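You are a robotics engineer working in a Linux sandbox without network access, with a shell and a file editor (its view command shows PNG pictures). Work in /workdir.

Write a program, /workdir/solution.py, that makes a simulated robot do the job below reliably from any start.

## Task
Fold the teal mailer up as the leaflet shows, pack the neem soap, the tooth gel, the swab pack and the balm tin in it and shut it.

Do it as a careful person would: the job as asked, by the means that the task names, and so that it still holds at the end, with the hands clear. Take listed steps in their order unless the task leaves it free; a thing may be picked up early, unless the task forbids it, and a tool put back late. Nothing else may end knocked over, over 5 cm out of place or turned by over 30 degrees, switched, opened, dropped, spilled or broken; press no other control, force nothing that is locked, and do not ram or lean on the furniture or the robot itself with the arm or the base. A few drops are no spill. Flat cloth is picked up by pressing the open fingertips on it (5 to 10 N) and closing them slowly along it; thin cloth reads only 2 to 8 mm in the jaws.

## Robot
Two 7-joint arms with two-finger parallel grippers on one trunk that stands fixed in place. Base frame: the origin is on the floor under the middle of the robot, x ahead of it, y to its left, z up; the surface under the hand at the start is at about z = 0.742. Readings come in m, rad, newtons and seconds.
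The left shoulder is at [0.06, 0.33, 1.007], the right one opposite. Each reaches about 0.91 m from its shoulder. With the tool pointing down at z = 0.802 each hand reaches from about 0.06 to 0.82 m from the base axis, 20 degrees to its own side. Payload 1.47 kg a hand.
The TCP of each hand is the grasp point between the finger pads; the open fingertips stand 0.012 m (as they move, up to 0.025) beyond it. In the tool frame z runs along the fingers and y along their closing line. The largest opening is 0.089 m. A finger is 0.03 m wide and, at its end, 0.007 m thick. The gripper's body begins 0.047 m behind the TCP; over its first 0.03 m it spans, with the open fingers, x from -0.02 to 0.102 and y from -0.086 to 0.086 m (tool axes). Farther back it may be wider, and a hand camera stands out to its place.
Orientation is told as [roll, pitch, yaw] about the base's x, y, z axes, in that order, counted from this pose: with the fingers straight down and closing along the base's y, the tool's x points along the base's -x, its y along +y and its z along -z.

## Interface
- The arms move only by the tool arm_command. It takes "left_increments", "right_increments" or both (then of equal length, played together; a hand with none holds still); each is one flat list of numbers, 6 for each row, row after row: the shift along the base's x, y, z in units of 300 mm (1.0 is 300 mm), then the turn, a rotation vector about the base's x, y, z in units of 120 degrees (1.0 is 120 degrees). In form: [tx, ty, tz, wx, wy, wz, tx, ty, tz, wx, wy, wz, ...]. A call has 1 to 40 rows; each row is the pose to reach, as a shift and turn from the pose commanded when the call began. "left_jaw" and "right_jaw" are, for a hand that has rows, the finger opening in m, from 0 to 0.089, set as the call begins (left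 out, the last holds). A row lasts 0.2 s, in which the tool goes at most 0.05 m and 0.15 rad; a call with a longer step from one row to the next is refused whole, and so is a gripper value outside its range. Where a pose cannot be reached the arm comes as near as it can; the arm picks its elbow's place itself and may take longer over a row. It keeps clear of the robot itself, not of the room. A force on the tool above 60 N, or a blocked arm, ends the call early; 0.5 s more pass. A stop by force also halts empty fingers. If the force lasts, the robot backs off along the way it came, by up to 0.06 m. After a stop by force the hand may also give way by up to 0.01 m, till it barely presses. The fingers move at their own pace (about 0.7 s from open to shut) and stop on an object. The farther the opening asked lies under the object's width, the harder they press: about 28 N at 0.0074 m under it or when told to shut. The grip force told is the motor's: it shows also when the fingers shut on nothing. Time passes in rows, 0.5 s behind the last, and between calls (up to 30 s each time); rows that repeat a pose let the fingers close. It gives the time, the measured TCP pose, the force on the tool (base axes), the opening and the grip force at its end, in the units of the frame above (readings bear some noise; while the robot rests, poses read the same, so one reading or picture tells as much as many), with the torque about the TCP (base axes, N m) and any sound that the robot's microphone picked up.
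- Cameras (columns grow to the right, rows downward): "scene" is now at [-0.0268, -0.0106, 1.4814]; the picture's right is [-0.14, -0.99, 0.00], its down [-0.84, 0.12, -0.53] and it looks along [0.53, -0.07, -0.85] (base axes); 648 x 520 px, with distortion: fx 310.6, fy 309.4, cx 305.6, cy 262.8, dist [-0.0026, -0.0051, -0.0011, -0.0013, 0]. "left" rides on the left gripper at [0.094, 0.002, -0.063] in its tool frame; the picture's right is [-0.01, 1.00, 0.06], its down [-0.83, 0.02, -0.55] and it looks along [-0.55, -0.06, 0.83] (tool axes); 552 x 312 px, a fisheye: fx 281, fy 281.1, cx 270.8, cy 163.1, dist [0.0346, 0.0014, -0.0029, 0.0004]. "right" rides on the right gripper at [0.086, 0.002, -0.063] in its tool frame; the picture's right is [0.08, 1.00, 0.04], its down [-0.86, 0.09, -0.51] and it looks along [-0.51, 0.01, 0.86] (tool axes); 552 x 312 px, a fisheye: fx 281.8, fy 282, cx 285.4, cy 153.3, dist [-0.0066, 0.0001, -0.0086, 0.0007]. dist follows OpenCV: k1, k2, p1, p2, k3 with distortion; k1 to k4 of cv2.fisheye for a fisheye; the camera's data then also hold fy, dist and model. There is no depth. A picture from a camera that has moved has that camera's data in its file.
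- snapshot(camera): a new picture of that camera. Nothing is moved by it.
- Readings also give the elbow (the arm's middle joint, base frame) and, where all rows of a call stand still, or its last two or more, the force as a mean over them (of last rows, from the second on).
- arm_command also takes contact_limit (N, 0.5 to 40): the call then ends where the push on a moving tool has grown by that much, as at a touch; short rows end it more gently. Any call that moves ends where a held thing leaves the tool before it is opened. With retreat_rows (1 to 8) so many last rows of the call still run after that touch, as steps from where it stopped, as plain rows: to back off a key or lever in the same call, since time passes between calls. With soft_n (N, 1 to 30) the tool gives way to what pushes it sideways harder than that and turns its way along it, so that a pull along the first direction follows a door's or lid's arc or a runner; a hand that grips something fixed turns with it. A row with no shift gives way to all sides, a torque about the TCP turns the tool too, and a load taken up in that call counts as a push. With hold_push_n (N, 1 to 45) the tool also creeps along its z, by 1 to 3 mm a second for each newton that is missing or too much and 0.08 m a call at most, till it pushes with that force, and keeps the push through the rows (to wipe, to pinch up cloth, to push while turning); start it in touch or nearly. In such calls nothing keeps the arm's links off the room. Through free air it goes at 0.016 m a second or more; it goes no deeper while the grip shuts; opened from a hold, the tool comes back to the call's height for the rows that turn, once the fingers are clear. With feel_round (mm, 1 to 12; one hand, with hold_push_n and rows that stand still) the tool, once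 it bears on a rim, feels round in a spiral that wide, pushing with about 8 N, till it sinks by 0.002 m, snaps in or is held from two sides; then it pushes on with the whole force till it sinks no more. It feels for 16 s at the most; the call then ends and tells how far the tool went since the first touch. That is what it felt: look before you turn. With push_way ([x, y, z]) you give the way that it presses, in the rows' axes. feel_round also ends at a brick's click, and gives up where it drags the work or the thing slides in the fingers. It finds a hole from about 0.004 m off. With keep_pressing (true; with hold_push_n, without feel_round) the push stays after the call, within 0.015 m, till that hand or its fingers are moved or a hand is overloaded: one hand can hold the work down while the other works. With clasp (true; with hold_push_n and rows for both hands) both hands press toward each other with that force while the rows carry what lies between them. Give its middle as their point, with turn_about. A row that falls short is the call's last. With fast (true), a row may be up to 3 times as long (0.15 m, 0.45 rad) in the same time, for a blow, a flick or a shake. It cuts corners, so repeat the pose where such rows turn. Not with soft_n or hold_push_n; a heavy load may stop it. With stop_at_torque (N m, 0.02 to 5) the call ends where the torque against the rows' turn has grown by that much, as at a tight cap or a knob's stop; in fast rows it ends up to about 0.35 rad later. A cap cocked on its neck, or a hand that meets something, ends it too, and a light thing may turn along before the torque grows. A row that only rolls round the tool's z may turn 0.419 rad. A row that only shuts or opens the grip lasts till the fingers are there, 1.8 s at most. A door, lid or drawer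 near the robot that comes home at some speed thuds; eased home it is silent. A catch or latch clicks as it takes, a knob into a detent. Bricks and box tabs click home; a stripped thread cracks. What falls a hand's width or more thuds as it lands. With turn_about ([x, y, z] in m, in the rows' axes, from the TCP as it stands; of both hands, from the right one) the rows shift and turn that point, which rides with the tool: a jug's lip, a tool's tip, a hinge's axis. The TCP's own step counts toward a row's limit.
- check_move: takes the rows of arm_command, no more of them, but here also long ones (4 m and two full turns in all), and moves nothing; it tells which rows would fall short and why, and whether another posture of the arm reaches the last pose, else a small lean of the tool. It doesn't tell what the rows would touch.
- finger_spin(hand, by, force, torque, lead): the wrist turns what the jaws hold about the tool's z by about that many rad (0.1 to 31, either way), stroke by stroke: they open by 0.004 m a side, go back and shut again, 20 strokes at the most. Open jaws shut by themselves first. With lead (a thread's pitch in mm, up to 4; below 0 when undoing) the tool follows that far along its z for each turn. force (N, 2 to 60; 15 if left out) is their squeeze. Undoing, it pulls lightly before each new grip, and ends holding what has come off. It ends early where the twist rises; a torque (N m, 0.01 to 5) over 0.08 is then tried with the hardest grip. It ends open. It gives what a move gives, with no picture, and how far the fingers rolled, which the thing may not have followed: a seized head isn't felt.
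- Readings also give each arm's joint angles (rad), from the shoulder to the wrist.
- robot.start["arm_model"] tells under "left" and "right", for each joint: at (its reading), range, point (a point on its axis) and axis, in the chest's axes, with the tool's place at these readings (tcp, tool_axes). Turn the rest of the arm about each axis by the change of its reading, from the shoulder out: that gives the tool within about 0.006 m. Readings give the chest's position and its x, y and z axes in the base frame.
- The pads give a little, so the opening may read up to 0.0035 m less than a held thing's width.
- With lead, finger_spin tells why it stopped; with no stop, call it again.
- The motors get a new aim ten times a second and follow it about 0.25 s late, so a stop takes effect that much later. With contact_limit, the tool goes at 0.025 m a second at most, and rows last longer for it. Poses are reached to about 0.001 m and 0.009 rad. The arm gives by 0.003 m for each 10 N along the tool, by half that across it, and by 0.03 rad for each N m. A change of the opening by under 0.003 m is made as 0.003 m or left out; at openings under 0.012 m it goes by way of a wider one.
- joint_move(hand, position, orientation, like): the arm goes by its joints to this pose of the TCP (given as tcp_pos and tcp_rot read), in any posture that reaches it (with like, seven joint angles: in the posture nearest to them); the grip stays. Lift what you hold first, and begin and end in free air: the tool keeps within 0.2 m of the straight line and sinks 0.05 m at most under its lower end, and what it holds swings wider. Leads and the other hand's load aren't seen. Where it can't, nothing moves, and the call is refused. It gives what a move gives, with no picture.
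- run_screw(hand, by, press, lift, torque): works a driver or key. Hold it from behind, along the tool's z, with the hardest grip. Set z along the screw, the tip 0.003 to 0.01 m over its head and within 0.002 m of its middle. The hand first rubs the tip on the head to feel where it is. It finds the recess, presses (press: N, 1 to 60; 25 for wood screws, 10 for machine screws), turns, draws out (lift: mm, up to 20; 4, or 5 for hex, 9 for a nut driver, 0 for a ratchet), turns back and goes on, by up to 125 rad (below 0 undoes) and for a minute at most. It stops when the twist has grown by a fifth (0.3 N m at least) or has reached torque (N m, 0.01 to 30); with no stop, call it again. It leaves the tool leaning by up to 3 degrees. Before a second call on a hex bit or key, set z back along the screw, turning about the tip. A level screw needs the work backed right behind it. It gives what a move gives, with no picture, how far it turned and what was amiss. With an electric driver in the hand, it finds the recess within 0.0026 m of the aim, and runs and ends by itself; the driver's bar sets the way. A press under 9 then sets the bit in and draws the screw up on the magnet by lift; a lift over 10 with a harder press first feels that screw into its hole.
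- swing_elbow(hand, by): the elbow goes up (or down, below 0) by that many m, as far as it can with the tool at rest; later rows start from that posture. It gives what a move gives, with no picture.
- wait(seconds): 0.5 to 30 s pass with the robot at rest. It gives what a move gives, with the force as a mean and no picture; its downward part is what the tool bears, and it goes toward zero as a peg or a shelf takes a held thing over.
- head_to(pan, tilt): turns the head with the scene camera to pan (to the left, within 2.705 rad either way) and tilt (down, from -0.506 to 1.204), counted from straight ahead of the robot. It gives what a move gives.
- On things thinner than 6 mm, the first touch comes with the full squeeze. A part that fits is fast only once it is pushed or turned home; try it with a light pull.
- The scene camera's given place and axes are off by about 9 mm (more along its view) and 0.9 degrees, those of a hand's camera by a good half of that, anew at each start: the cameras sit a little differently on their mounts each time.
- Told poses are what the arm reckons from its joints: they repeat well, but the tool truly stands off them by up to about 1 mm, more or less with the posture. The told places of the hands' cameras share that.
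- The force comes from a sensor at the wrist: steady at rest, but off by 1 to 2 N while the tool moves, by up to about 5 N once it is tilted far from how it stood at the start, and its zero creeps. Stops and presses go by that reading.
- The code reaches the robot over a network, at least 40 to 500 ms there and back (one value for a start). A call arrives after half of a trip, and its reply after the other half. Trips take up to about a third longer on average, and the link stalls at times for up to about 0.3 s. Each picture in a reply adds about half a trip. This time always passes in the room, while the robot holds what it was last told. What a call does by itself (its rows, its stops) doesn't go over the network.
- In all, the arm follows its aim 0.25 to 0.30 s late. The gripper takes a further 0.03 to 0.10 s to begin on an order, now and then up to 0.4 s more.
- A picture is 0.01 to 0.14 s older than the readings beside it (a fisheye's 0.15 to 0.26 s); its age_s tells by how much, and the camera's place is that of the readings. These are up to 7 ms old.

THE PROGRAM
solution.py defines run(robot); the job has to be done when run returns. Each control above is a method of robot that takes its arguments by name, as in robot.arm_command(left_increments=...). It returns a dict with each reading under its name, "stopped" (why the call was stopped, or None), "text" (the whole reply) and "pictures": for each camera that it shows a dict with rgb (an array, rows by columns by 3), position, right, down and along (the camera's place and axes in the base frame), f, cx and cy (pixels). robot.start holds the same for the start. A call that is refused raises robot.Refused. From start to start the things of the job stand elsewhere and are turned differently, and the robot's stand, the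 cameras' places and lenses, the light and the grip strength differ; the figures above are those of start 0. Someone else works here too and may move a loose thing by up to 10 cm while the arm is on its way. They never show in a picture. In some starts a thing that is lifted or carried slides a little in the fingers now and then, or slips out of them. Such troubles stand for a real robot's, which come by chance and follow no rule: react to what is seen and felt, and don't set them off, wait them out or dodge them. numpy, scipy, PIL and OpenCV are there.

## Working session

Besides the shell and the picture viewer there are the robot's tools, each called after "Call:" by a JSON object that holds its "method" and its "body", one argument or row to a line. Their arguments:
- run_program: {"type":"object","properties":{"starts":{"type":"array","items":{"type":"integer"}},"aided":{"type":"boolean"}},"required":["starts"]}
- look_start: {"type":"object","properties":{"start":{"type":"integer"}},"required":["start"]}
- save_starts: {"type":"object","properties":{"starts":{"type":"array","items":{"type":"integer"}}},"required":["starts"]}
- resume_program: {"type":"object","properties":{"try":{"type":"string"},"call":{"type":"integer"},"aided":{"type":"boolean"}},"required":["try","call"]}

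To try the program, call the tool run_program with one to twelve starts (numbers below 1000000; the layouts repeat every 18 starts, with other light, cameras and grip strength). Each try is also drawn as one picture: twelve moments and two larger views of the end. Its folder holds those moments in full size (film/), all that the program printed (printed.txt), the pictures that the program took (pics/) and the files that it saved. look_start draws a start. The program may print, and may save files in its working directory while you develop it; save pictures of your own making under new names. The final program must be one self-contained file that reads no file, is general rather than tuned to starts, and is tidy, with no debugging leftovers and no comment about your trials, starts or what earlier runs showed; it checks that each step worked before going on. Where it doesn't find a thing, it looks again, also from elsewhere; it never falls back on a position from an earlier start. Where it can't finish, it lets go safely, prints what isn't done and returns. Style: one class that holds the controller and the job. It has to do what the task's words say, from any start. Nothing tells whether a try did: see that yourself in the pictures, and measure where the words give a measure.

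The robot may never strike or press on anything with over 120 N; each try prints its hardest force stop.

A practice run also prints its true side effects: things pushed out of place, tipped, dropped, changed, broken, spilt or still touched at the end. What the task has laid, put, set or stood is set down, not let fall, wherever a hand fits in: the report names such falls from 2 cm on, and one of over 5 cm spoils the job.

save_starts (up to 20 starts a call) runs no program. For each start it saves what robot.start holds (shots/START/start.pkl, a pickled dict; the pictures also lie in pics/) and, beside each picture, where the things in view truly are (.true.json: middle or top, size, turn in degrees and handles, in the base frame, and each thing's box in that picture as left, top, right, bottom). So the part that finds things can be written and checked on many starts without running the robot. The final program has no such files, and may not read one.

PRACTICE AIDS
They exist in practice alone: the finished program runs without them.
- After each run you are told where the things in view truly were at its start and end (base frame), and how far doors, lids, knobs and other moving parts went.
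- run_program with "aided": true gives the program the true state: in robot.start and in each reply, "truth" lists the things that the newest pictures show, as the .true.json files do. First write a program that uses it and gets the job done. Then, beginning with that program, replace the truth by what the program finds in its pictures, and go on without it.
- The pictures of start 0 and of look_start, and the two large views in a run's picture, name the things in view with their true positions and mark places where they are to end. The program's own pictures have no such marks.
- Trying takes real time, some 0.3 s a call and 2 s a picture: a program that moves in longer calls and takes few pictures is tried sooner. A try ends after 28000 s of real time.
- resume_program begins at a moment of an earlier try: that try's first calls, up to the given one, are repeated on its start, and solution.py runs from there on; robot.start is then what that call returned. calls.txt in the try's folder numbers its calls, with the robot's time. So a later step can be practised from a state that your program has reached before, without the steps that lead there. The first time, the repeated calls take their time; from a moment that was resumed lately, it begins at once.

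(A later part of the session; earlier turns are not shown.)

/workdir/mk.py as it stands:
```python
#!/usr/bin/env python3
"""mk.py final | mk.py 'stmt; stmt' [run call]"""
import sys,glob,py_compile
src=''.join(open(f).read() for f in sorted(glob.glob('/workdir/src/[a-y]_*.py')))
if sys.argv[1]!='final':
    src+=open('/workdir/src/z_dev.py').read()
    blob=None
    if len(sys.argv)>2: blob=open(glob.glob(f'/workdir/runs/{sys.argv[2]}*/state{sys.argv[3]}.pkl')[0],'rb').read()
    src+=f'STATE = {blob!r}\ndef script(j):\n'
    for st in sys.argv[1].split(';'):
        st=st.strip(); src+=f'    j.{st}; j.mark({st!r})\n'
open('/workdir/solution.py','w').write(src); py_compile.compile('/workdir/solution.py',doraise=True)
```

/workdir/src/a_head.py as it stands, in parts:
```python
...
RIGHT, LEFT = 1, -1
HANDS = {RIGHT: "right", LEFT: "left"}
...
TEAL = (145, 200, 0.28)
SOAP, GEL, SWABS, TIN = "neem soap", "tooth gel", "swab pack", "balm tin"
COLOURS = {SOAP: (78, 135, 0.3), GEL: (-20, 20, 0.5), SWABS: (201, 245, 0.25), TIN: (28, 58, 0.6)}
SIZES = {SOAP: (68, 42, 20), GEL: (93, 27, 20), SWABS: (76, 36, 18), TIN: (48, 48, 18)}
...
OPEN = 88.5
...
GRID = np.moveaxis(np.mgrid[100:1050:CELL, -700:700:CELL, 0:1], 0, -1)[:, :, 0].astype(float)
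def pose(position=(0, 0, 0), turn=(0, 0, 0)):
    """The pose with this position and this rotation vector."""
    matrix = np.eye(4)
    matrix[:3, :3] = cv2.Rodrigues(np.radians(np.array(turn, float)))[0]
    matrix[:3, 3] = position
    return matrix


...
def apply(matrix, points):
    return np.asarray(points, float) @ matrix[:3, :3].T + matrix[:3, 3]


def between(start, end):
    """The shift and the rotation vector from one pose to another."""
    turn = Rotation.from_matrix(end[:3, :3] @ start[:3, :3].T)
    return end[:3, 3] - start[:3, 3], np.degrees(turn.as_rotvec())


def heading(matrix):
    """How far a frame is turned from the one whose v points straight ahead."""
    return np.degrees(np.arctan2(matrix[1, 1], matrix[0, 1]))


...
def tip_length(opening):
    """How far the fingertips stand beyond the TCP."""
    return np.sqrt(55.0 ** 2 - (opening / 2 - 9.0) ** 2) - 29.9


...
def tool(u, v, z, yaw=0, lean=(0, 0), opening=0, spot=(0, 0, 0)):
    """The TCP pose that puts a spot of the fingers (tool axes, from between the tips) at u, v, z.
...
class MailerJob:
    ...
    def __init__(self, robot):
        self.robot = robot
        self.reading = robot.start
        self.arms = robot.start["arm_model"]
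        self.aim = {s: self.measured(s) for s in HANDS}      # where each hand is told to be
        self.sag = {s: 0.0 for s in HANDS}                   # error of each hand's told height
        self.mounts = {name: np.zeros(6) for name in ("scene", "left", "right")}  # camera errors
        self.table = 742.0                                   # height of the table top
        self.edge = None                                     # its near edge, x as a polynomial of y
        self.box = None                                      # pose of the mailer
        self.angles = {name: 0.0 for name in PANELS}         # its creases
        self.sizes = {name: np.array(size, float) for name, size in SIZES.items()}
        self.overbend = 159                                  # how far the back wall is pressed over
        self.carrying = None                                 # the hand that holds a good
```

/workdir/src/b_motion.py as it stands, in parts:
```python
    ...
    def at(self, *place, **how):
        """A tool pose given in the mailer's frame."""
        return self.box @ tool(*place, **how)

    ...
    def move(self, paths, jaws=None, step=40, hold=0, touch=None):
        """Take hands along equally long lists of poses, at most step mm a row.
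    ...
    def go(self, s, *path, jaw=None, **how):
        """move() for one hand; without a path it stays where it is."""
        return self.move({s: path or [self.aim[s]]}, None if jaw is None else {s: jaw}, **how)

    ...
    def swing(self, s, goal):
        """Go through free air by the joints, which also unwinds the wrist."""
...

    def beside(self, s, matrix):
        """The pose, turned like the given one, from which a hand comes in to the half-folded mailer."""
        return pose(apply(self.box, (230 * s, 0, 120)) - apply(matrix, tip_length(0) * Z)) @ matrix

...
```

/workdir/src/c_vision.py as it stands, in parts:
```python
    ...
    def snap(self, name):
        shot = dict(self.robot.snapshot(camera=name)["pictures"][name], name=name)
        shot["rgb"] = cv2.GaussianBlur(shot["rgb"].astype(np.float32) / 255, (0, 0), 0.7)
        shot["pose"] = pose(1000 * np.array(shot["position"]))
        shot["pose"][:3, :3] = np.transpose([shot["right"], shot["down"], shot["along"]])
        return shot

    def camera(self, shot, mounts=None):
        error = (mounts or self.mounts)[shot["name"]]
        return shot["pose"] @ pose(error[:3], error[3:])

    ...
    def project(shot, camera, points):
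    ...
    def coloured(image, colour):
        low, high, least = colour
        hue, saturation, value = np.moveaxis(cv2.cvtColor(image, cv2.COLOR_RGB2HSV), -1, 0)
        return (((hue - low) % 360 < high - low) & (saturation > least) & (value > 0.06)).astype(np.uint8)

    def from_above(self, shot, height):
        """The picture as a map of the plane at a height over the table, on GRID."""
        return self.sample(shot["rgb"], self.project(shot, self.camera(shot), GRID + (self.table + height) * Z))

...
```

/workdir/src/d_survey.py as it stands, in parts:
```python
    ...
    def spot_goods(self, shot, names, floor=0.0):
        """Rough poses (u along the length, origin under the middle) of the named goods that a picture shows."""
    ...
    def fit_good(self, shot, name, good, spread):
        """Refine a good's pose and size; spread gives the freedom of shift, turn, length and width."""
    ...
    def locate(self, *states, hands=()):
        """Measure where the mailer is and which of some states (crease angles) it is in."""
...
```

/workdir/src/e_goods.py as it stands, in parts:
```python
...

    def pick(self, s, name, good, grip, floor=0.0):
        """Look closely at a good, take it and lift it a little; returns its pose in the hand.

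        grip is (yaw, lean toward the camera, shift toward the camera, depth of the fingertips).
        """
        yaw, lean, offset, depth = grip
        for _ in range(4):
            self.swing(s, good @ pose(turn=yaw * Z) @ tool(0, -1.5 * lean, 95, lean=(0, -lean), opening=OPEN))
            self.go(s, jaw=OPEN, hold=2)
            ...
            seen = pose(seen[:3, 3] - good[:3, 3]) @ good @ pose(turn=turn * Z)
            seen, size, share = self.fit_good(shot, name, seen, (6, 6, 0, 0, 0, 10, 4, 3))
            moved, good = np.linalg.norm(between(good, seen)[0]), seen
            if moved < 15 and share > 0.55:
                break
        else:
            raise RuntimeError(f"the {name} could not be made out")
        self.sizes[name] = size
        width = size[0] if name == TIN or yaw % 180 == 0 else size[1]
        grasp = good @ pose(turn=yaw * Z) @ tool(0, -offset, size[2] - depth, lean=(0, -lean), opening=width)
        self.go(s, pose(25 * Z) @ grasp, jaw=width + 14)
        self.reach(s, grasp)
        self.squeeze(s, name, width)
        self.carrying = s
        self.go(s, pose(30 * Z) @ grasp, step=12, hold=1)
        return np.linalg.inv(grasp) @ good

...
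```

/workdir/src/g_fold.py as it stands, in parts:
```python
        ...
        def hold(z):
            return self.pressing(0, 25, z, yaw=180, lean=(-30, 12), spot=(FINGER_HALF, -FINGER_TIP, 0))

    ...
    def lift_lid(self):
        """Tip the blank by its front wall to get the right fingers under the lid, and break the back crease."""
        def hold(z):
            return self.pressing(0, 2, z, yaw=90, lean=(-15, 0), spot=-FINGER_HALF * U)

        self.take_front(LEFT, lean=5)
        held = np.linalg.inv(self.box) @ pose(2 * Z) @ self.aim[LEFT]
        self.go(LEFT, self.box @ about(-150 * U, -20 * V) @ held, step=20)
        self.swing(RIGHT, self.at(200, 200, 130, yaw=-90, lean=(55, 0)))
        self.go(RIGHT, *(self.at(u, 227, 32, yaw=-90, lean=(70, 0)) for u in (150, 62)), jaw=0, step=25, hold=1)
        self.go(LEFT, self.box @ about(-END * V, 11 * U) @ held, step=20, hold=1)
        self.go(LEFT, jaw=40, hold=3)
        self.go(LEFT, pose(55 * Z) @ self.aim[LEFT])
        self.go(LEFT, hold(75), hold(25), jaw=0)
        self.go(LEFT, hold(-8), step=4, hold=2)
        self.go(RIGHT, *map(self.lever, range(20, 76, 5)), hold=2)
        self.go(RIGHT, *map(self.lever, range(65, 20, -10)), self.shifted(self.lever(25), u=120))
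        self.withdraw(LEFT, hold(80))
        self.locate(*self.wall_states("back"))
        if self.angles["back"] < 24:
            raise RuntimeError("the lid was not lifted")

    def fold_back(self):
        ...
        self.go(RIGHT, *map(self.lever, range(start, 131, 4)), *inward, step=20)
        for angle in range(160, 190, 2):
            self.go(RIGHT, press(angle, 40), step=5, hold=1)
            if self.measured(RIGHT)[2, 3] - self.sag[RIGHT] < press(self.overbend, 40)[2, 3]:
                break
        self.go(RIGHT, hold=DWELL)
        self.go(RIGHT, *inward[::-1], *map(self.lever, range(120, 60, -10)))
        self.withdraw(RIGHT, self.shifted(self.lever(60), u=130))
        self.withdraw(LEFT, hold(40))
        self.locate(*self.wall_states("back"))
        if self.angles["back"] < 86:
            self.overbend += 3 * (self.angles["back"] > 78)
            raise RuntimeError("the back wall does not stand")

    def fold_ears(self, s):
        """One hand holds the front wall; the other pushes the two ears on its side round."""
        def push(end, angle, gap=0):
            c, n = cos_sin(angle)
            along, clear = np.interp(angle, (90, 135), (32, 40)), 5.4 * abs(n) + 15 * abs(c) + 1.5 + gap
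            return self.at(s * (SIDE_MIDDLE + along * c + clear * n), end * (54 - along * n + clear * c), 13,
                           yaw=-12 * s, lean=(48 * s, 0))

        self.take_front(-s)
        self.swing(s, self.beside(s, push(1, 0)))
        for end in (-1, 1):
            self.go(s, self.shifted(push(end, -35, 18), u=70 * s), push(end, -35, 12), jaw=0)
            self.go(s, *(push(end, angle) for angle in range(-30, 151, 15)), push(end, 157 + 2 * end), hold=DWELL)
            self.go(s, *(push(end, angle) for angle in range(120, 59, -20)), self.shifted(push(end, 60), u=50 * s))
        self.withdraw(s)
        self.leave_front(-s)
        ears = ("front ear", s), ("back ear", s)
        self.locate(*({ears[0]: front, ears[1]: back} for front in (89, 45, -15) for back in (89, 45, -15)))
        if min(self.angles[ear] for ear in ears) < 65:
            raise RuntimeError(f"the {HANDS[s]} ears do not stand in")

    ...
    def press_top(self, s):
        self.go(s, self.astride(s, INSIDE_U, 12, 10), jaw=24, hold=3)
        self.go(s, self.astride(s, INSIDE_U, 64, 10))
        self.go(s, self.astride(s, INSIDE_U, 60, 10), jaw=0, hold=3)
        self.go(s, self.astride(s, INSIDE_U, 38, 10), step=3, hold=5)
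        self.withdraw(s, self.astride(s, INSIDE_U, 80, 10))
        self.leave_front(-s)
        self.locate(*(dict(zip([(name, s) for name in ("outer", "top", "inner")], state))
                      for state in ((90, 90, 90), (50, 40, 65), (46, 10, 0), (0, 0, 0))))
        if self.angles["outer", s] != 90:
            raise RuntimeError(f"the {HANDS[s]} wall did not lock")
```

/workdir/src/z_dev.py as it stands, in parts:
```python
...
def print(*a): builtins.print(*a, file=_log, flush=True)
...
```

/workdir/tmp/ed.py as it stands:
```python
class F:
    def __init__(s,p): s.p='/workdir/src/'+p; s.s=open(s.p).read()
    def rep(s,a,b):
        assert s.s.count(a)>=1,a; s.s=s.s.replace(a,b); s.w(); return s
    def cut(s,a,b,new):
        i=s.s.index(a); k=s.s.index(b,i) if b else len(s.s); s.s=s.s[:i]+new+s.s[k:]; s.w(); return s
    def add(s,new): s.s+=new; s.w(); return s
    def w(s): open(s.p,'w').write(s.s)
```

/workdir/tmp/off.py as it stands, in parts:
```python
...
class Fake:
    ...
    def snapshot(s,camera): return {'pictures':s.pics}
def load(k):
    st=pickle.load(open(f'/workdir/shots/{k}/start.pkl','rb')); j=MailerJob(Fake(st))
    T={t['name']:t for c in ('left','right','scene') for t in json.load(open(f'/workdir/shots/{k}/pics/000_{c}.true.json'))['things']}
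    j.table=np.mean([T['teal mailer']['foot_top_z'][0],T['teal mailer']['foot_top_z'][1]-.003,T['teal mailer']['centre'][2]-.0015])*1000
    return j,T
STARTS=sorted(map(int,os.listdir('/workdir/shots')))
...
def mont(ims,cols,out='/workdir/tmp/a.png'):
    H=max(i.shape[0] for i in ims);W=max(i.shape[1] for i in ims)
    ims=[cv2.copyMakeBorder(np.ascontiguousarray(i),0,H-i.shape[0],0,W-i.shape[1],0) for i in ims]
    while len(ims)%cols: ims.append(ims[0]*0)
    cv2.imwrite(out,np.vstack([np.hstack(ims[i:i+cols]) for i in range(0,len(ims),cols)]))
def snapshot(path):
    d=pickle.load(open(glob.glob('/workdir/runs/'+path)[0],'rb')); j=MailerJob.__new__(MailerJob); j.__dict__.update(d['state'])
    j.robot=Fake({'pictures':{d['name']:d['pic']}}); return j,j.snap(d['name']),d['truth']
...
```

```bash
cd /workdir && ./lg 050_start14 | tail -n 45 | cut -c1-200; ls runs/050_start14 | head -80
```

```text
  good 55 balm tin err [-0.7  0.2  0] -14.3 t0 size err [-1.6 -1.6  0. ] share 0.86
56 pick:658 L[-252,9,33]w59g0 M[-1,0,1]y0t0 
57 pick:659 L[-252,10,8]w59g0 M[-1,0,1]y0t0 
58 squeeze:668 L[-252,10,6]w47g16 M[-1,0,1]y0t0 
59 pick:662 L[-252,9,36]w47g16 M[-1,0,1]y0t0 
60 park:717 L[-378,159,35]w47g17 M[-1,0,1]y0t0 
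61 park:718 L[-378,159,6]F[-1,0,2]w47g16 M[-1,0,1]y0t0 
62 release:676 L[-378,159,8]w58g0 M[-1,0,1]y0t0 
63 park:720 L[-378,159,98]w58g0 M[-1,0,1]y0t0 
64 find_goods:609 L[-466,109,239]w58g0 M[-1,0,1]y0t0 
67 pick:641 R[243,-20,85]w54g0 M[-1,0,1]y0t0 
68 pick:642 R[243,-20,95]w88g0 M[-1,0,1]y0t0 
70 release:676 R[243,-20,95]w88g0 M[-1,0,1]y0t0 
71 let_go:1021 R[243,-20,225]w88g0 M[-1,0,1]y0t0 
72 let_go:1025 R[246,-252,247]w88g0 M[-1,0,1]y0t0 
the swab pack is not where it was; trying again
  locate 73 [453.3 -65] 26.9 98 err [ 0.3 -0] -0.1 [0] M[-1,0,1]y0t0 
76 pick:641 R[243,-20,95]w88g0 M[-1,0,1]y0t0 
77 pick:642 R[243,-20,95]w88g0 M[-1,0,1]y0t0 
79 release:676 R[243,-20,95]w88g0 M[-1,0,1]y0t0 
80 let_go:1021 R[243,-20,225]w88g0 M[-1,0,1]y0t0 
81 let_go:1025 R[246,-252,247]w88g0 M[-1,0,1]y0t0 
the swab pack is not where it was; trying again
  locate 82 [453.4 -65] 26.9 98 err [ 0.4 -0] -0.1 [0] M[-1,0,1]y0t0 
85 pick:641 R[243,-20,94]F[0,-1,0]w88g0 M[-1,0,1]y0t0 
86 pick:642 R[243,-21,94]F[0,-1,0]w88g0 M[-1,0,1]y0t0 
88 release:676 R[243,-21,94]F[0,-1,0]w88g0 M[-1,0,1]y0t0 
89 let_go:1021 R[243,-21,225]F[0,-1,0]w88g0 M[-1,0,1]y0t0 
90 let_go:1025 R[246,-252,247]w88g0 M[-1,0,1]y0t0 
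the swab pack is not where it was; trying again
  locate 91 [453.4 -65] 26.9 98 err [ 0.4 -0] -0.1 [0] M[-1,0,1]y0t0 
94 pick:641 R[243,-20,94]F[0,-1,0]w88g0 M[-1,0,1]y0t0 
95 pick:642 R[243,-20,94]F[0,-1,0]w88g0 M[-1,0,1]y0t0 
97 release:676 R[243,-20,94]F[0,-1,0]w88g0 M[-1,0,1]y0t0 
98 let_go:1021 R[243,-20,225]F[1,0,0]w88g0 M[-1,0,1]y0t0 
99 let_go:1025 R[247,-252,247]F[0,-1,0]w88g0 M[-1,0,1]y0t0 
the swab pack is not where it was; trying again
  locate 100 [453.5 -65] 26.9 98 err [ 0.5 -0] -0.1 [0] M[-1,0,1]y0t0 
103 pick:641 R[243,-20,94]w88g0 M[-1,0,1]y0t0 
104 pick:642 R[243,-20,95]w88g0 M[-1,0,1]y0t0 
106 release:676 R[243,-20,95]w88g0 M[-1,0,1]y0t0 
107 let_go:1021 R[243,-20,224]w88g0 M[-1,0,1]y0t0 
108 let_go:1025 R[247,-252,247]w88g0 M[-1,0,1]y0t0 
FAILED the swab pack is not where it was ['    ~~~~~~~~~~~~~~^^^^^^^^^^^^^', '    self.park(min(awkward, key=lambda name: self.parking_space(name, {})[cells[name]]), goods)', '  File "solution.py", li
## end call 108 t=161 {}
calls.txt
film
film.png
log.txt
pics
printed.txt
s004_scene.pkl
s011_right.pkl
s014_right.pkl
s017_right.pkl
s025_left.pkl
s028_left.pkl
s031_left.pkl
s033_scene.pkl
s036_scene.pkl
s037_scene.pkl
s038_scene.pkl
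s041_right.pkl
s051_scene.pkl
s052_scene.pkl
s055_left.pkl
s065_scene.pkl
s066_scene.pkl
s069_right.pkl
s073_scene.pkl
s074_scene.pkl
s075_scene.pkl
s078_right.pkl
s082_scene.pkl
s083_scene.pkl
s084_scene.pkl
s087_right.pkl
s091_scene.pkl
s092_scene.pkl
s093_scene.pkl
s096_right.pkl
s100_scene.pkl
s101_scene.pkl
s102_scene.pkl
s105_right.pkl
solution.py
state108.pkl
state33.pkl
```

```bash
cd /workdir && cat > tmp/t1.py <<'E'
import sys; sys.path.insert(0,'/workdir/tmp')
from off import *
j,shot,T=snapshot('050_start14/s069_right.pkl')
im=(shot['rgb']*255).astype(np.uint8)[...,::-1]
m=j.coloured(shot['rgb'],COLOURS[SWABS])
hsv=cv2.cvtColor(shot['rgb'],cv2.COLOR_RGB2HSV)
t=[t for t in T if t['name']==SWABS][0]; print(t)
p=j.project(shot,j.camera(shot),np.array(t['centre'])*1000).astype(int); print(p)
print(hsv[p[1]-40:p[1]+40:8,p[0]-10].round(2))
mont([im,np.dstack([m*255]*3)],2)
E
python3 tmp/t1.py
```

```text
{'name': 'swab pack', 'centre': [0.545, -0.289, 0.74], 'size': [0.074, 0.035, 0.019], 'yaw': 166.0, 'tilt': 0, 'foot_top_z': [0.731, 0.75]}
[264 178]
[[225.18   0.26   0.6 ]
 [228.89   0.2    0.63]
 [230.87   0.16   0.67]
 [237.11   0.13   0.7 ]
 [247.22   0.11   0.73]
 [271.37   0.06   0.8 ]
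 [357.7    0.06   0.97]
 [271.25   0.06   0.8 ]
 [238.26   0.1    0.72]
 [231.19   0.15   0.67]]
```

View /workdir/tmp/a.png

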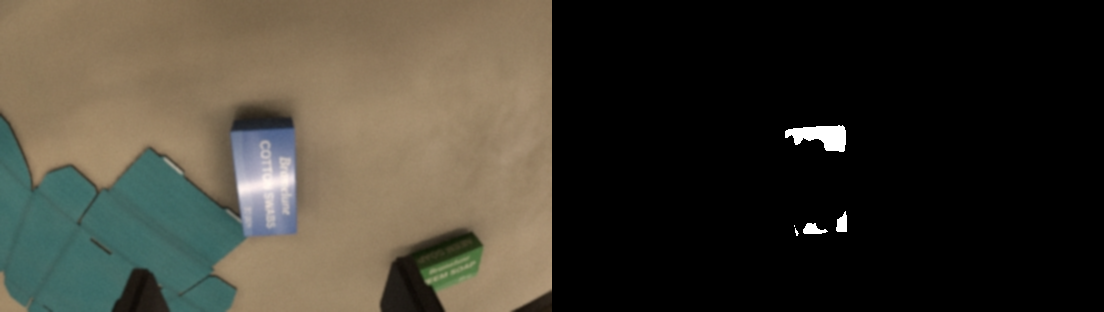

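```bash
cd /workdir && cat > tmp/t1.py <<'E'
import sys; sys.path.insert(0,'/workdir/tmp')
from off import *
ims=[]
for k in STARTS:
    j,T=load(k); o=[]
    for c in ('scene','left','right'):
        shot=j.snap(c); v=j.from_above(shot,0)
        sel=(v.sum(2)>0)&(GRID[...,0]>430)&(GRID[...,0]<750)&(abs(GRID[...,1])<400)&(j.coloured(v,TEAL)==0)
        m=np.median(v[sel],axis=0); h=cv2.cvtColor(m[None,None].astype(np.float32),cv2.COLOR_RGB2HSV)[0,0]
        o.append(f'{h[0]:.0f}/{h[1]:.2f}/{h[2]:.2f}')
        if c=='scene' and k<18: ims.append(cv2.resize((shot['rgb']*255).astype(np.uint8)[:360,:,::-1],None,fx=.5,fy=.5,interpolation=cv2.INTER_AREA))
    print(k,*o,end=' | ')
mont(ims,5)
E
python3 tmp/t1.py
```

```text
0 28/0.30/0.56 16/0.27/0.72 32/0.30/0.70 | 1 41/0.40/0.47 55/0.34/0.44 49/0.34/0.45 | 2 45/0.47/0.62 45/0.44/0.77 39/0.42/0.74 | 3 40/0.29/0.38 63/0.25/0.45 44/0.26/0.42 | 4 35/0.28/0.44 44/0.29/0.46 31/0.20/0.47 | 5 38/0.25/0.46 39/0.29/0.53 59/0.22/0.45 | 6 42/0.36/0.44 36/0.37/0.63 43/0.31/0.51 | 7 46/0.37/0.52 52/0.40/0.55 50/0.35/0.59 | 8 55/0.21/0.42 29/0.26/0.46 29/0.30/0.46 | 9 33/0.37/0.49 48/0.37/0.65 38/0.31/0.62 | 10 52/0.28/0.49 50/0.28/0.51 57/0.30/0.58 | 11 37/0.37/0.46 55/0.31/0.47 37/0.26/0.48 | 12 24/0.37/0.44 26/0.37/0.52 27/0.39/0.54 | 13 49/0.30/0.49 52/0.29/0.51 38/0.39/0.56 | 14 41/0.37/0.38 49/0.30/0.41 35/0.33/0.44 | 15 34/0.27/0.36 36/0.30/0.44 35/0.33/0.47 | 16 27/0.30/0.52 13/0.33/0.49 34/0.28/0.56 | 17 21/0.35/0.46 26/0.29/0.48 25/0.29/0.53 | 18 15/0.37/0.57 33/0.37/0.67 25/0.39/0.68 | 19 25/0.26/0.38 31/0.32/0.55 29/0.40/0.57 | 23 39/0.41/0.56 38/0.42/0.71 35/0.37/0.64 | 24 26/0.17/0.44 30/0.16/0.49 45/0.19/0.57 | 25 48/0.25/0.42 35/0.30/0.49 30/0.37/0.62 | 29 41/0.40/0.69 43/0.34/0.56 48/0.40/0.63 | 31 37/0.24/0.41 33/0.27/0.53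 39/0.24/0.48 | 32 27/0.37/0.43 34/0.39/0.48 33/0.37/0.47 | 33 37/0.30/0.44 44/0.31/0.44 59/0.29/0.49 | 35 53/0.29/0.40 49/0.32/0.56 48/0.32/0.53 | 36 33/0.24/0.45 25/0.25/0.49 18/0.37/0.63 | 37 45/0.45/0.53 51/0.33/0.55 57/0.34/0.51 | 41 34/0.23/0.43 43/0.25/0.60 35/0.26/0.49 | 42 27/0.33/0.43 39/0.30/0.49 24/0.32/0.51 | 43 44/0.28/0.40 39/0.28/0.49 40/0.31/0.48 | 47 13/0.20/0.44 42/0.20/0.60 30/0.27/0.56 | 50 33/0.37/0.38 40/0.31/0.43 34/0.41/0.47 | 53 27/0.39/0.36 32/0.28/0.42 36/0.32/0.46 | 54 29/0.30/0.46 20/0.35/0.67 22/0.40/0.50 | 72 25/0.18/0.42 43/0.26/0.49 73/0.15/0.47 | 
```

View /workdir/tmp/a.png

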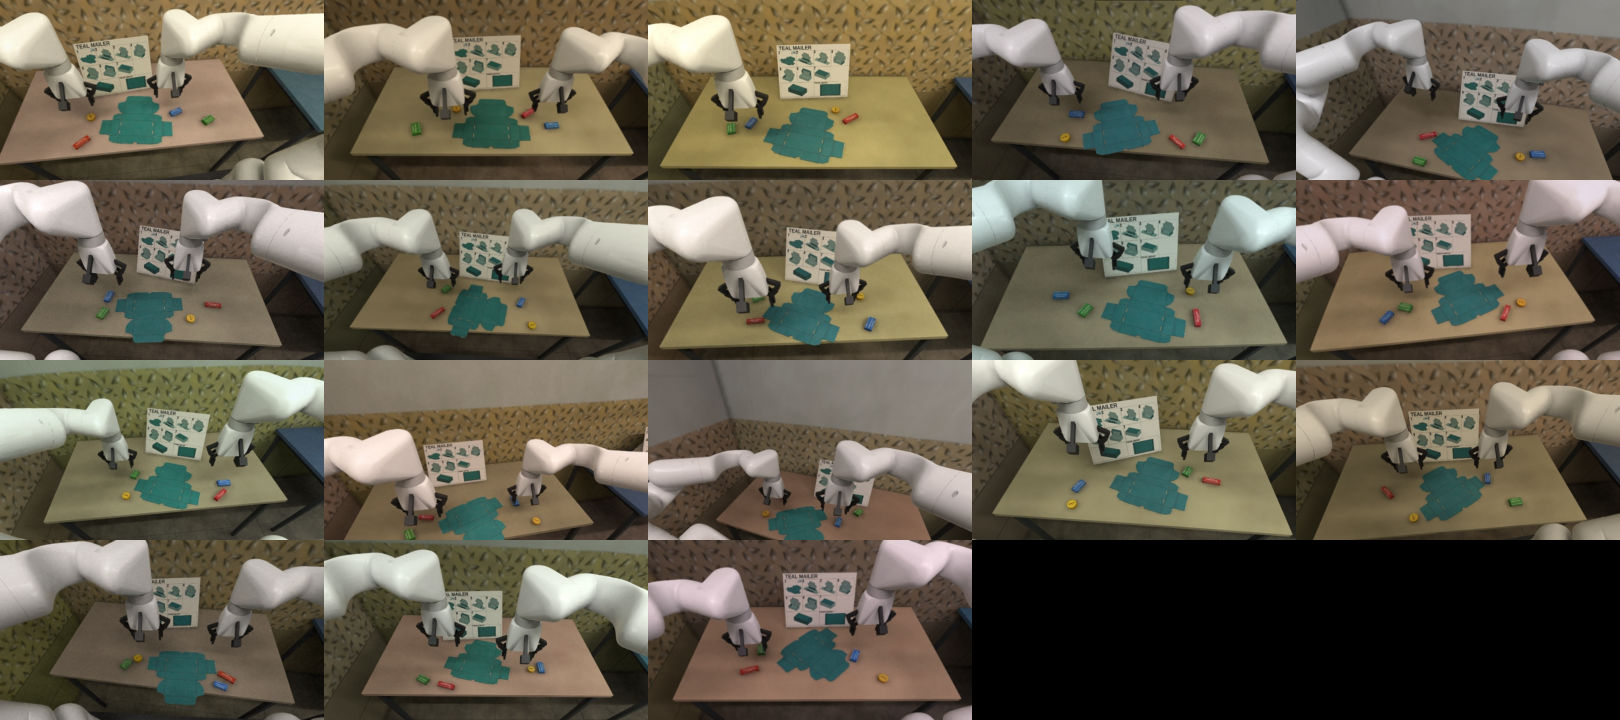

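```bash
cd /workdir && cat > tmp/p1.py <<'E'
import sys; sys.path.insert(0,'/workdir/tmp')
from ed import F
F('a_head.py').rep('SWABS: (201, 245, 0.25)','SWABS: (201, 250, 0.2)').rep('self.overbend = 159','self.overbend = 157')
F('e_goods.py').cut('    def pick(','        width = size[0] if','''    def look_at(self, s, name, good, yaw, lean, floor):
        """A good's exact pose and size by a hand camera, from another side if it has moved or glares."""
        for aside in (0, 70, -70, 0, 70, -70):
            self.swing(s, good @ pose(turn=yaw * Z) @ tool(aside, -1.5 * lean, 95, lean=(0, -lean), opening=OPEN))
            self.go(s, jaw=OPEN, hold=2)
            shot = self.snap(HANDS[s])
            seen = self.spot_goods(shot, [name], floor).get(name)
            if seen is None:
                continue
            turn = 0 if name == TIN else (heading(seen) - heading(good) + 90) % 180 - 90
            seen = pose(seen[:3, 3] - good[:3, 3]) @ good @ pose(turn=turn * Z)
            seen, size, share = self.fit_good(shot, name, seen, (6, 6, 0, 0, 0, 10, 4, 3))
            moved, good = np.linalg.norm(between(good, seen)[0]), seen
            if moved < 15 and share > 0.65:
                return good, size
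        raise RuntimeError(f"the {name} could not be made out")

    def pick(self, s, name, good, grip, floor=0.0):
        """Take a good and lift it a little; returns its pose in the hand.

        grip is (yaw, lean toward the camera, shift toward the camera, depth of the fingertips).
        """
        yaw, lean, offset, depth = grip
        good, size = self.look_at(s, name, good, yaw, lean, floor)
        self.sizes[name] = size
''')
F('b_motion.py').cut('\n    def beside(','','''    def lookout(self, s):
        """The pose beside the half-folded mailer in which a hand waits, with its camera on the mailer."""
        return self.at(230 * s, 0, 120, yaw=-90 * s, lean=(35 * s, 0))

    def beside(self, s, matrix):
        """The pose with the fingertips of lookout(), turned like the given one."""
        return pose(apply(self.lookout(s) - matrix, tip_length(0) * Z)) @ matrix

    def come_in(self, s, *path, **how):
        self.swing(s, self.beside(s, path[0]))
        self.go(s, *path, **how)

    def withdraw(self, s, *path):
        self.go(s, *path, self.beside(s, (self.aim[s], *path)[-1]))
''')
F('d_survey.py').add('''
    def inspect(self, *states):
        """locate() with all three cameras."""
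        for s in HANDS:
            self.swing(s, self.lookout(s))
        self.move({s: [self.aim[s]] for s in HANDS}, dict.fromkeys(HANDS, OPEN), hold=2)
        self.locate(*states, hands=HANDS)
''')
F('g_fold.py').rep('''        self.withdraw(LEFT, hold(80))
        self.locate(''','''        self.withdraw(LEFT, hold(80))
        self.inspect(''').rep('''        self.withdraw(LEFT, hold(40))
        self.locate(''','''        self.withdraw(LEFT, hold(40))
        self.inspect(''').rep('self.locate(*({ears','self.inspect(*({ears').rep('self.locate(*(dict(zip','self.inspect(*(dict(zip')
E
python3 tmp/p1.py && ./mk.py 'attempt(j.survey); attempt(j.fold_front); attempt(j.lift_lid); attempt(j.fold_back); attempt(j.fold_ears,1); attempt(j.fold_ears,-1); take_front(1); right_back(-1); raise_side(-1); roll_side(-1); latch(-1); press_top(-1); take_front(-1); raise_side(1); roll_side(1); latch(1); press_top(1)'
```

```text
(no output)
```

Call:
{"method": "run_program", "body": {
  "starts": [14,0],
  "aided": true
}}

```text
start 14: the program ran to its end; ended at 526 s after 265 calls; force stops 0; side effects: none; picture: runs/051_start14/film.png
truly, at the start (base frame, m): teal mailer middle [0.453, -0.065, 0.732], turned -63.0 degrees; neem soap middle [0.355, -0.4, 0.741], turned -89.0 degrees; teal mailer inside top [0.457, -0.063, 0.734], turned -63.0 degrees; tooth gel middle [0.536, 0.314, 0.741], turned -144.0 degrees; swab pack middle [0.545, -0.289, 0.74], turned 166.0 degrees; balm tin middle [0.349, 0.164, 0.739], turned 13.0 degrees; teal mailer left back ear middle [0.468, 0.074, 0.732], turned to 0.0 degrees (shut 90.0, open 0.0); teal mailer right front ear middle [0.439, -0.204, 0.732], turned to -0.0 degrees (shut 90.0, open 0.0);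 teal mailer left inner wall middle [0.373, 0.094, 0.732], turned to 0.0 degrees (shut 90.0, open 0.0); teal mailer left wall top middle [0.385, 0.07, 0.732], turned to 0.0 degrees (shut 90.0, open 0.0); teal mailer left outer wall middle [0.398, 0.045, 0.732], turned to -0.0 degrees (shut 90.0, open 0.0); teal mailer left lid wing middle [0.543, 0.098, 0.732], turned to 0.0 degrees (shut 90.0, open 0.0); teal mailer right outer wall middle [0.509, -0.175, 0.732], turned to -0.0 degrees (shut 90.0, open 0.0); teal mailer right wall top middle [0.521, -0.199, 0.732], turned to 0.0 degrees (shut 90.0, open 0.0); teal mailer front wall middle [0.385, -0.099, 0.732], turned to -0.0 degrees (shut 90.0, open 0.0); teal mailer right inner wall middle [0.533, -0.224, 0.732], turned to 0.0 degrees (shut 90.0, open 0.0)
truly, at the end (base frame, m): teal mailer middle [0.441, 0.001, 0.732], turned -90.0 degrees; neem soap middle [0.412, -0.412, 0.741], turned -90.0 degrees; teal mailer inside top [0.445, 0.001, 0.734], turned -90.0 degrees; tooth gel middle [0.534, 0.332, 0.741], turned -144.0 degrees; swab pack middle [0.503, -0.341, 0.74], turned 166.0 degrees; balm tin middle [0.424, 0.338, 0.739], turned 13.0 degrees; teal mailer left wall top middle [0.441, 0.129, 0.773], turned to 57.6 degrees (shut 90.0, open 0.0); teal mailer right inner wall middle [0.44, -0.177, 0.734], turned to 0.4 degrees (shut 90.0, open 0.0); teal mailer left lid wing middle [0.497, 0.105, 0.833], turned to 0.3 degrees (shut 90.0, open 0.0); teal mailer right lid wing middle [0.496, -0.104, 0.833], turned to 0.2 degrees (shut 90.0, open 0.0); teal mailer left inner wall middle [0.441, 0.109, 0.791], turned to 34.3 degrees (shut 90.0, open 0.0); teal mailer right wall top middle [0.44, -0.15, 0.733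], turned to 0.9 degrees (shut 90.0, open 0.0); teal mailer left outer wall middle [0.441, 0.115, 0.751], turned to 50.3 degrees (shut 90.0, open 0.0); teal mailer right outer wall middle [0.44, -0.122, 0.732], turned to 0.9 degrees (shut 90.0, open 0.0); teal mailer left front ear middle [0.409, 0.097, 0.757], turned to 88.0 degrees (shut 90.0, open 0.0); teal mailer right front ear middle [0.409, -0.095, 0.757], turned to 88.5 degrees (shut 90.0, open 0.0)
truly, parts that move: teal mailer left back ear turns from 90 (shut) to 0 (open) degrees: 0 at the start, -65.1 to 159 on the way, 92.3 at the end; teal mailer right front ear turns from 90 (shut) to 0 (open) degrees: -0 at the start, -27.9 to 152.7 on the way, 88.5 at the end; teal mailer left inner wall turns from 90 (shut) to 0 (open) degrees: 0 at the start, 0 to 60.4 on the way, 34.3 at the end; teal mailer left wall top turns from 90 (shut) to 0 (open) degrees: 0 at the start, -0.2 to 98.6 on the way, 57.6 at the end; teal mailer left outer wall turns from 90 (shut) to 0 (open) degrees: -0 at the start, -0 to 90.6 on the way, 50.3 at the end; teal mailer left lid wing turns from 90 (shut) to 0 (open) degrees: 0 at the start, 0 to 0.5 on the way, 0.3 at the end; teal mailer right outer wall turns from 90 (shut) to 0 (open) degrees: -0 at the start, -0 to 8.6 on the way, 0.9 at the end; teal mailer right wall top turns from 90 (shut) to 0 (open) degrees: 0 at the start, 0 to 1 on the way, 0.9 at the end

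start 0: the program ran to its end; ended at 693 s after 308 calls; force stops 0; side effects: none; picture: runs/051_start0/film.png
truly, at the start (base frame, m): teal mailer middle [0.463, 0.013, 0.744], turned -100.0 degrees; neem soap middle [0.455, -0.401, 0.753], turned 117.0 degrees; teal mailer inside top [0.467, 0.012, 0.745], turned -100.0 degrees; tooth gel middle [0.404, 0.303, 0.753], turned -53.0 degrees; swab pack middle [0.54, -0.229, 0.751], turned -70.0 degrees; balm tin middle [0.566, 0.267, 0.752], turned 33.0 degrees; teal mailer right wall top middle [0.438, -0.136, 0.744], turned to 0.0 degrees (shut 90.0, open 0.0); teal mailer right inner wall middle [0.434, -0.163, 0.744], turned to 0.0 degrees (shut 90.0, open 0.0); teal mailer right outer wall middle [0.443, -0.109, 0.744], turned to 0.0 degrees (shut 90.0, open 0.0); teal mailer right back ear middle [0.518, -0.116, 0.744], turned to 0.0 degrees (shut 90.0, open 0.0); teal mailer right front ear middle [0.369, -0.091, 0.744], turned to -0.0 degrees (shut 90.0, open 0.0); teal mailer left front ear middle [0.408, 0.141, 0.744], turned to -0.0 degrees (shut 90.0, open 0.0); teal mailer left inner wall middle [0.493, 0.188, 0.744], turned to 0.0 degrees (shut 90.0, open 0.0); teal mailer left wall top middle [0.488, 0.161, 0.744], turned to 0.0 degrees (shut 90.0, open 0.0); teal mailer left outer wall middle [0.483, 0.134, 0.744], turned to 0.0 degrees (shut 90.0, open 0.0); teal mailer right lid wing middle [0.597, -0.116, 0.744], turned to 0.0 degrees (shut 90.0, open 0.0)
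truly, at the end (base frame, m): teal mailer middle [0.469, 0.0, 0.744], turned -91.0 degrees; neem soap middle [0.455, -0.401, 0.753], turned 117.0 degrees; teal mailer inside top [0.473, 0.0, 0.745], turned -91.0 degrees; tooth gel middle [0.424, 0.331, 0.753], turned -52.0 degrees; swab pack middle [0.573, -0.404, 0.751], turned -69.0 degrees; balm tin middle [0.563, 0.316, 0.752], turned 33.0 degrees; teal mailer right lid wing middle [0.521, -0.105, 0.845], turned to 0.7 degrees (shut 90.0, open 0.0); teal mailer left lid wing middle [0.523, 0.104, 0.845], turned to 0.4 degrees (shut 90.0, open 0.0); teal mailer right wall top middle [0.468, -0.095, 0.793], turned to 93.2 degrees (shut 90.0, open 0.0); teal mailer left wall top middle [0.47, 0.095, 0.793], turned to 93.0 degrees (shut 90.0, open 0.0); teal mailer left outer wall middle [0.47, 0.098, 0.769], turned to 89.4 degrees (shut 90.0, open 0.0); teal mailer right outer wall middle [0.468, -0.099, 0.769], turned to 89.4 degrees (shut 90.0, open 0.0); teal mailer left front ear middle [0.44, 0.095, 0.767], turned to 89.4 degrees (shut 90.0, open 0.0); teal mailer right back ear middle [0.498, -0.096, 0.767], turned to 89.4 degrees (shut 90.0, open 0.0); teal mailer right inner wall middle [0.468, -0.092, 0.769], turned to 86.0 degrees (shut 90.0, open 0.0); teal mailer left inner wall middle [0.47, 0.091, 0.769], turned to 86.2 degrees (shut 90.0, open 0.0)
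truly, parts that move: teal mailer right wall top turns from 90 (shut) to 0 (open) degrees: 0 at the start, 0 to 98.4 on the way, 93.2 at the end; teal mailer right inner wall turns from 90 (shut) to 0 (open) degrees: 0 at the start, 0 to 108.2 on the way, 86 at the end; teal mailer right outer wall turns from 90 (shut) to 0 (open) degrees: 0 at the start, 0 to 90.6 on the way, 89.4 at the end; teal mailer right back ear turns from 90 (shut) to 0 (open) degrees: 0 at the start, -54.8 to 158.9 on the way, 89.4 at the end; teal mailer right front ear turns from 90 (shut) to 0 (open) degrees: -0 at the start, -24.6 to 151.1 on the way, 89.4 at the end; teal mailer left front ear turns from 90 (shut) to 0 (open) degrees: -0 at the start, -24.6 to 153 on the way, 89.4 at the end; teal mailer left inner wall turns from 90 (shut) to 0 (open) degrees: 0 at the start, 0 to 108.9 on the way, 86.2 at the end; teal mailer left wall top turns from 90 (shut) to 0 (open) degrees: 0 at the start, -0.2 to 98.3 on the way, 93 at the end
```

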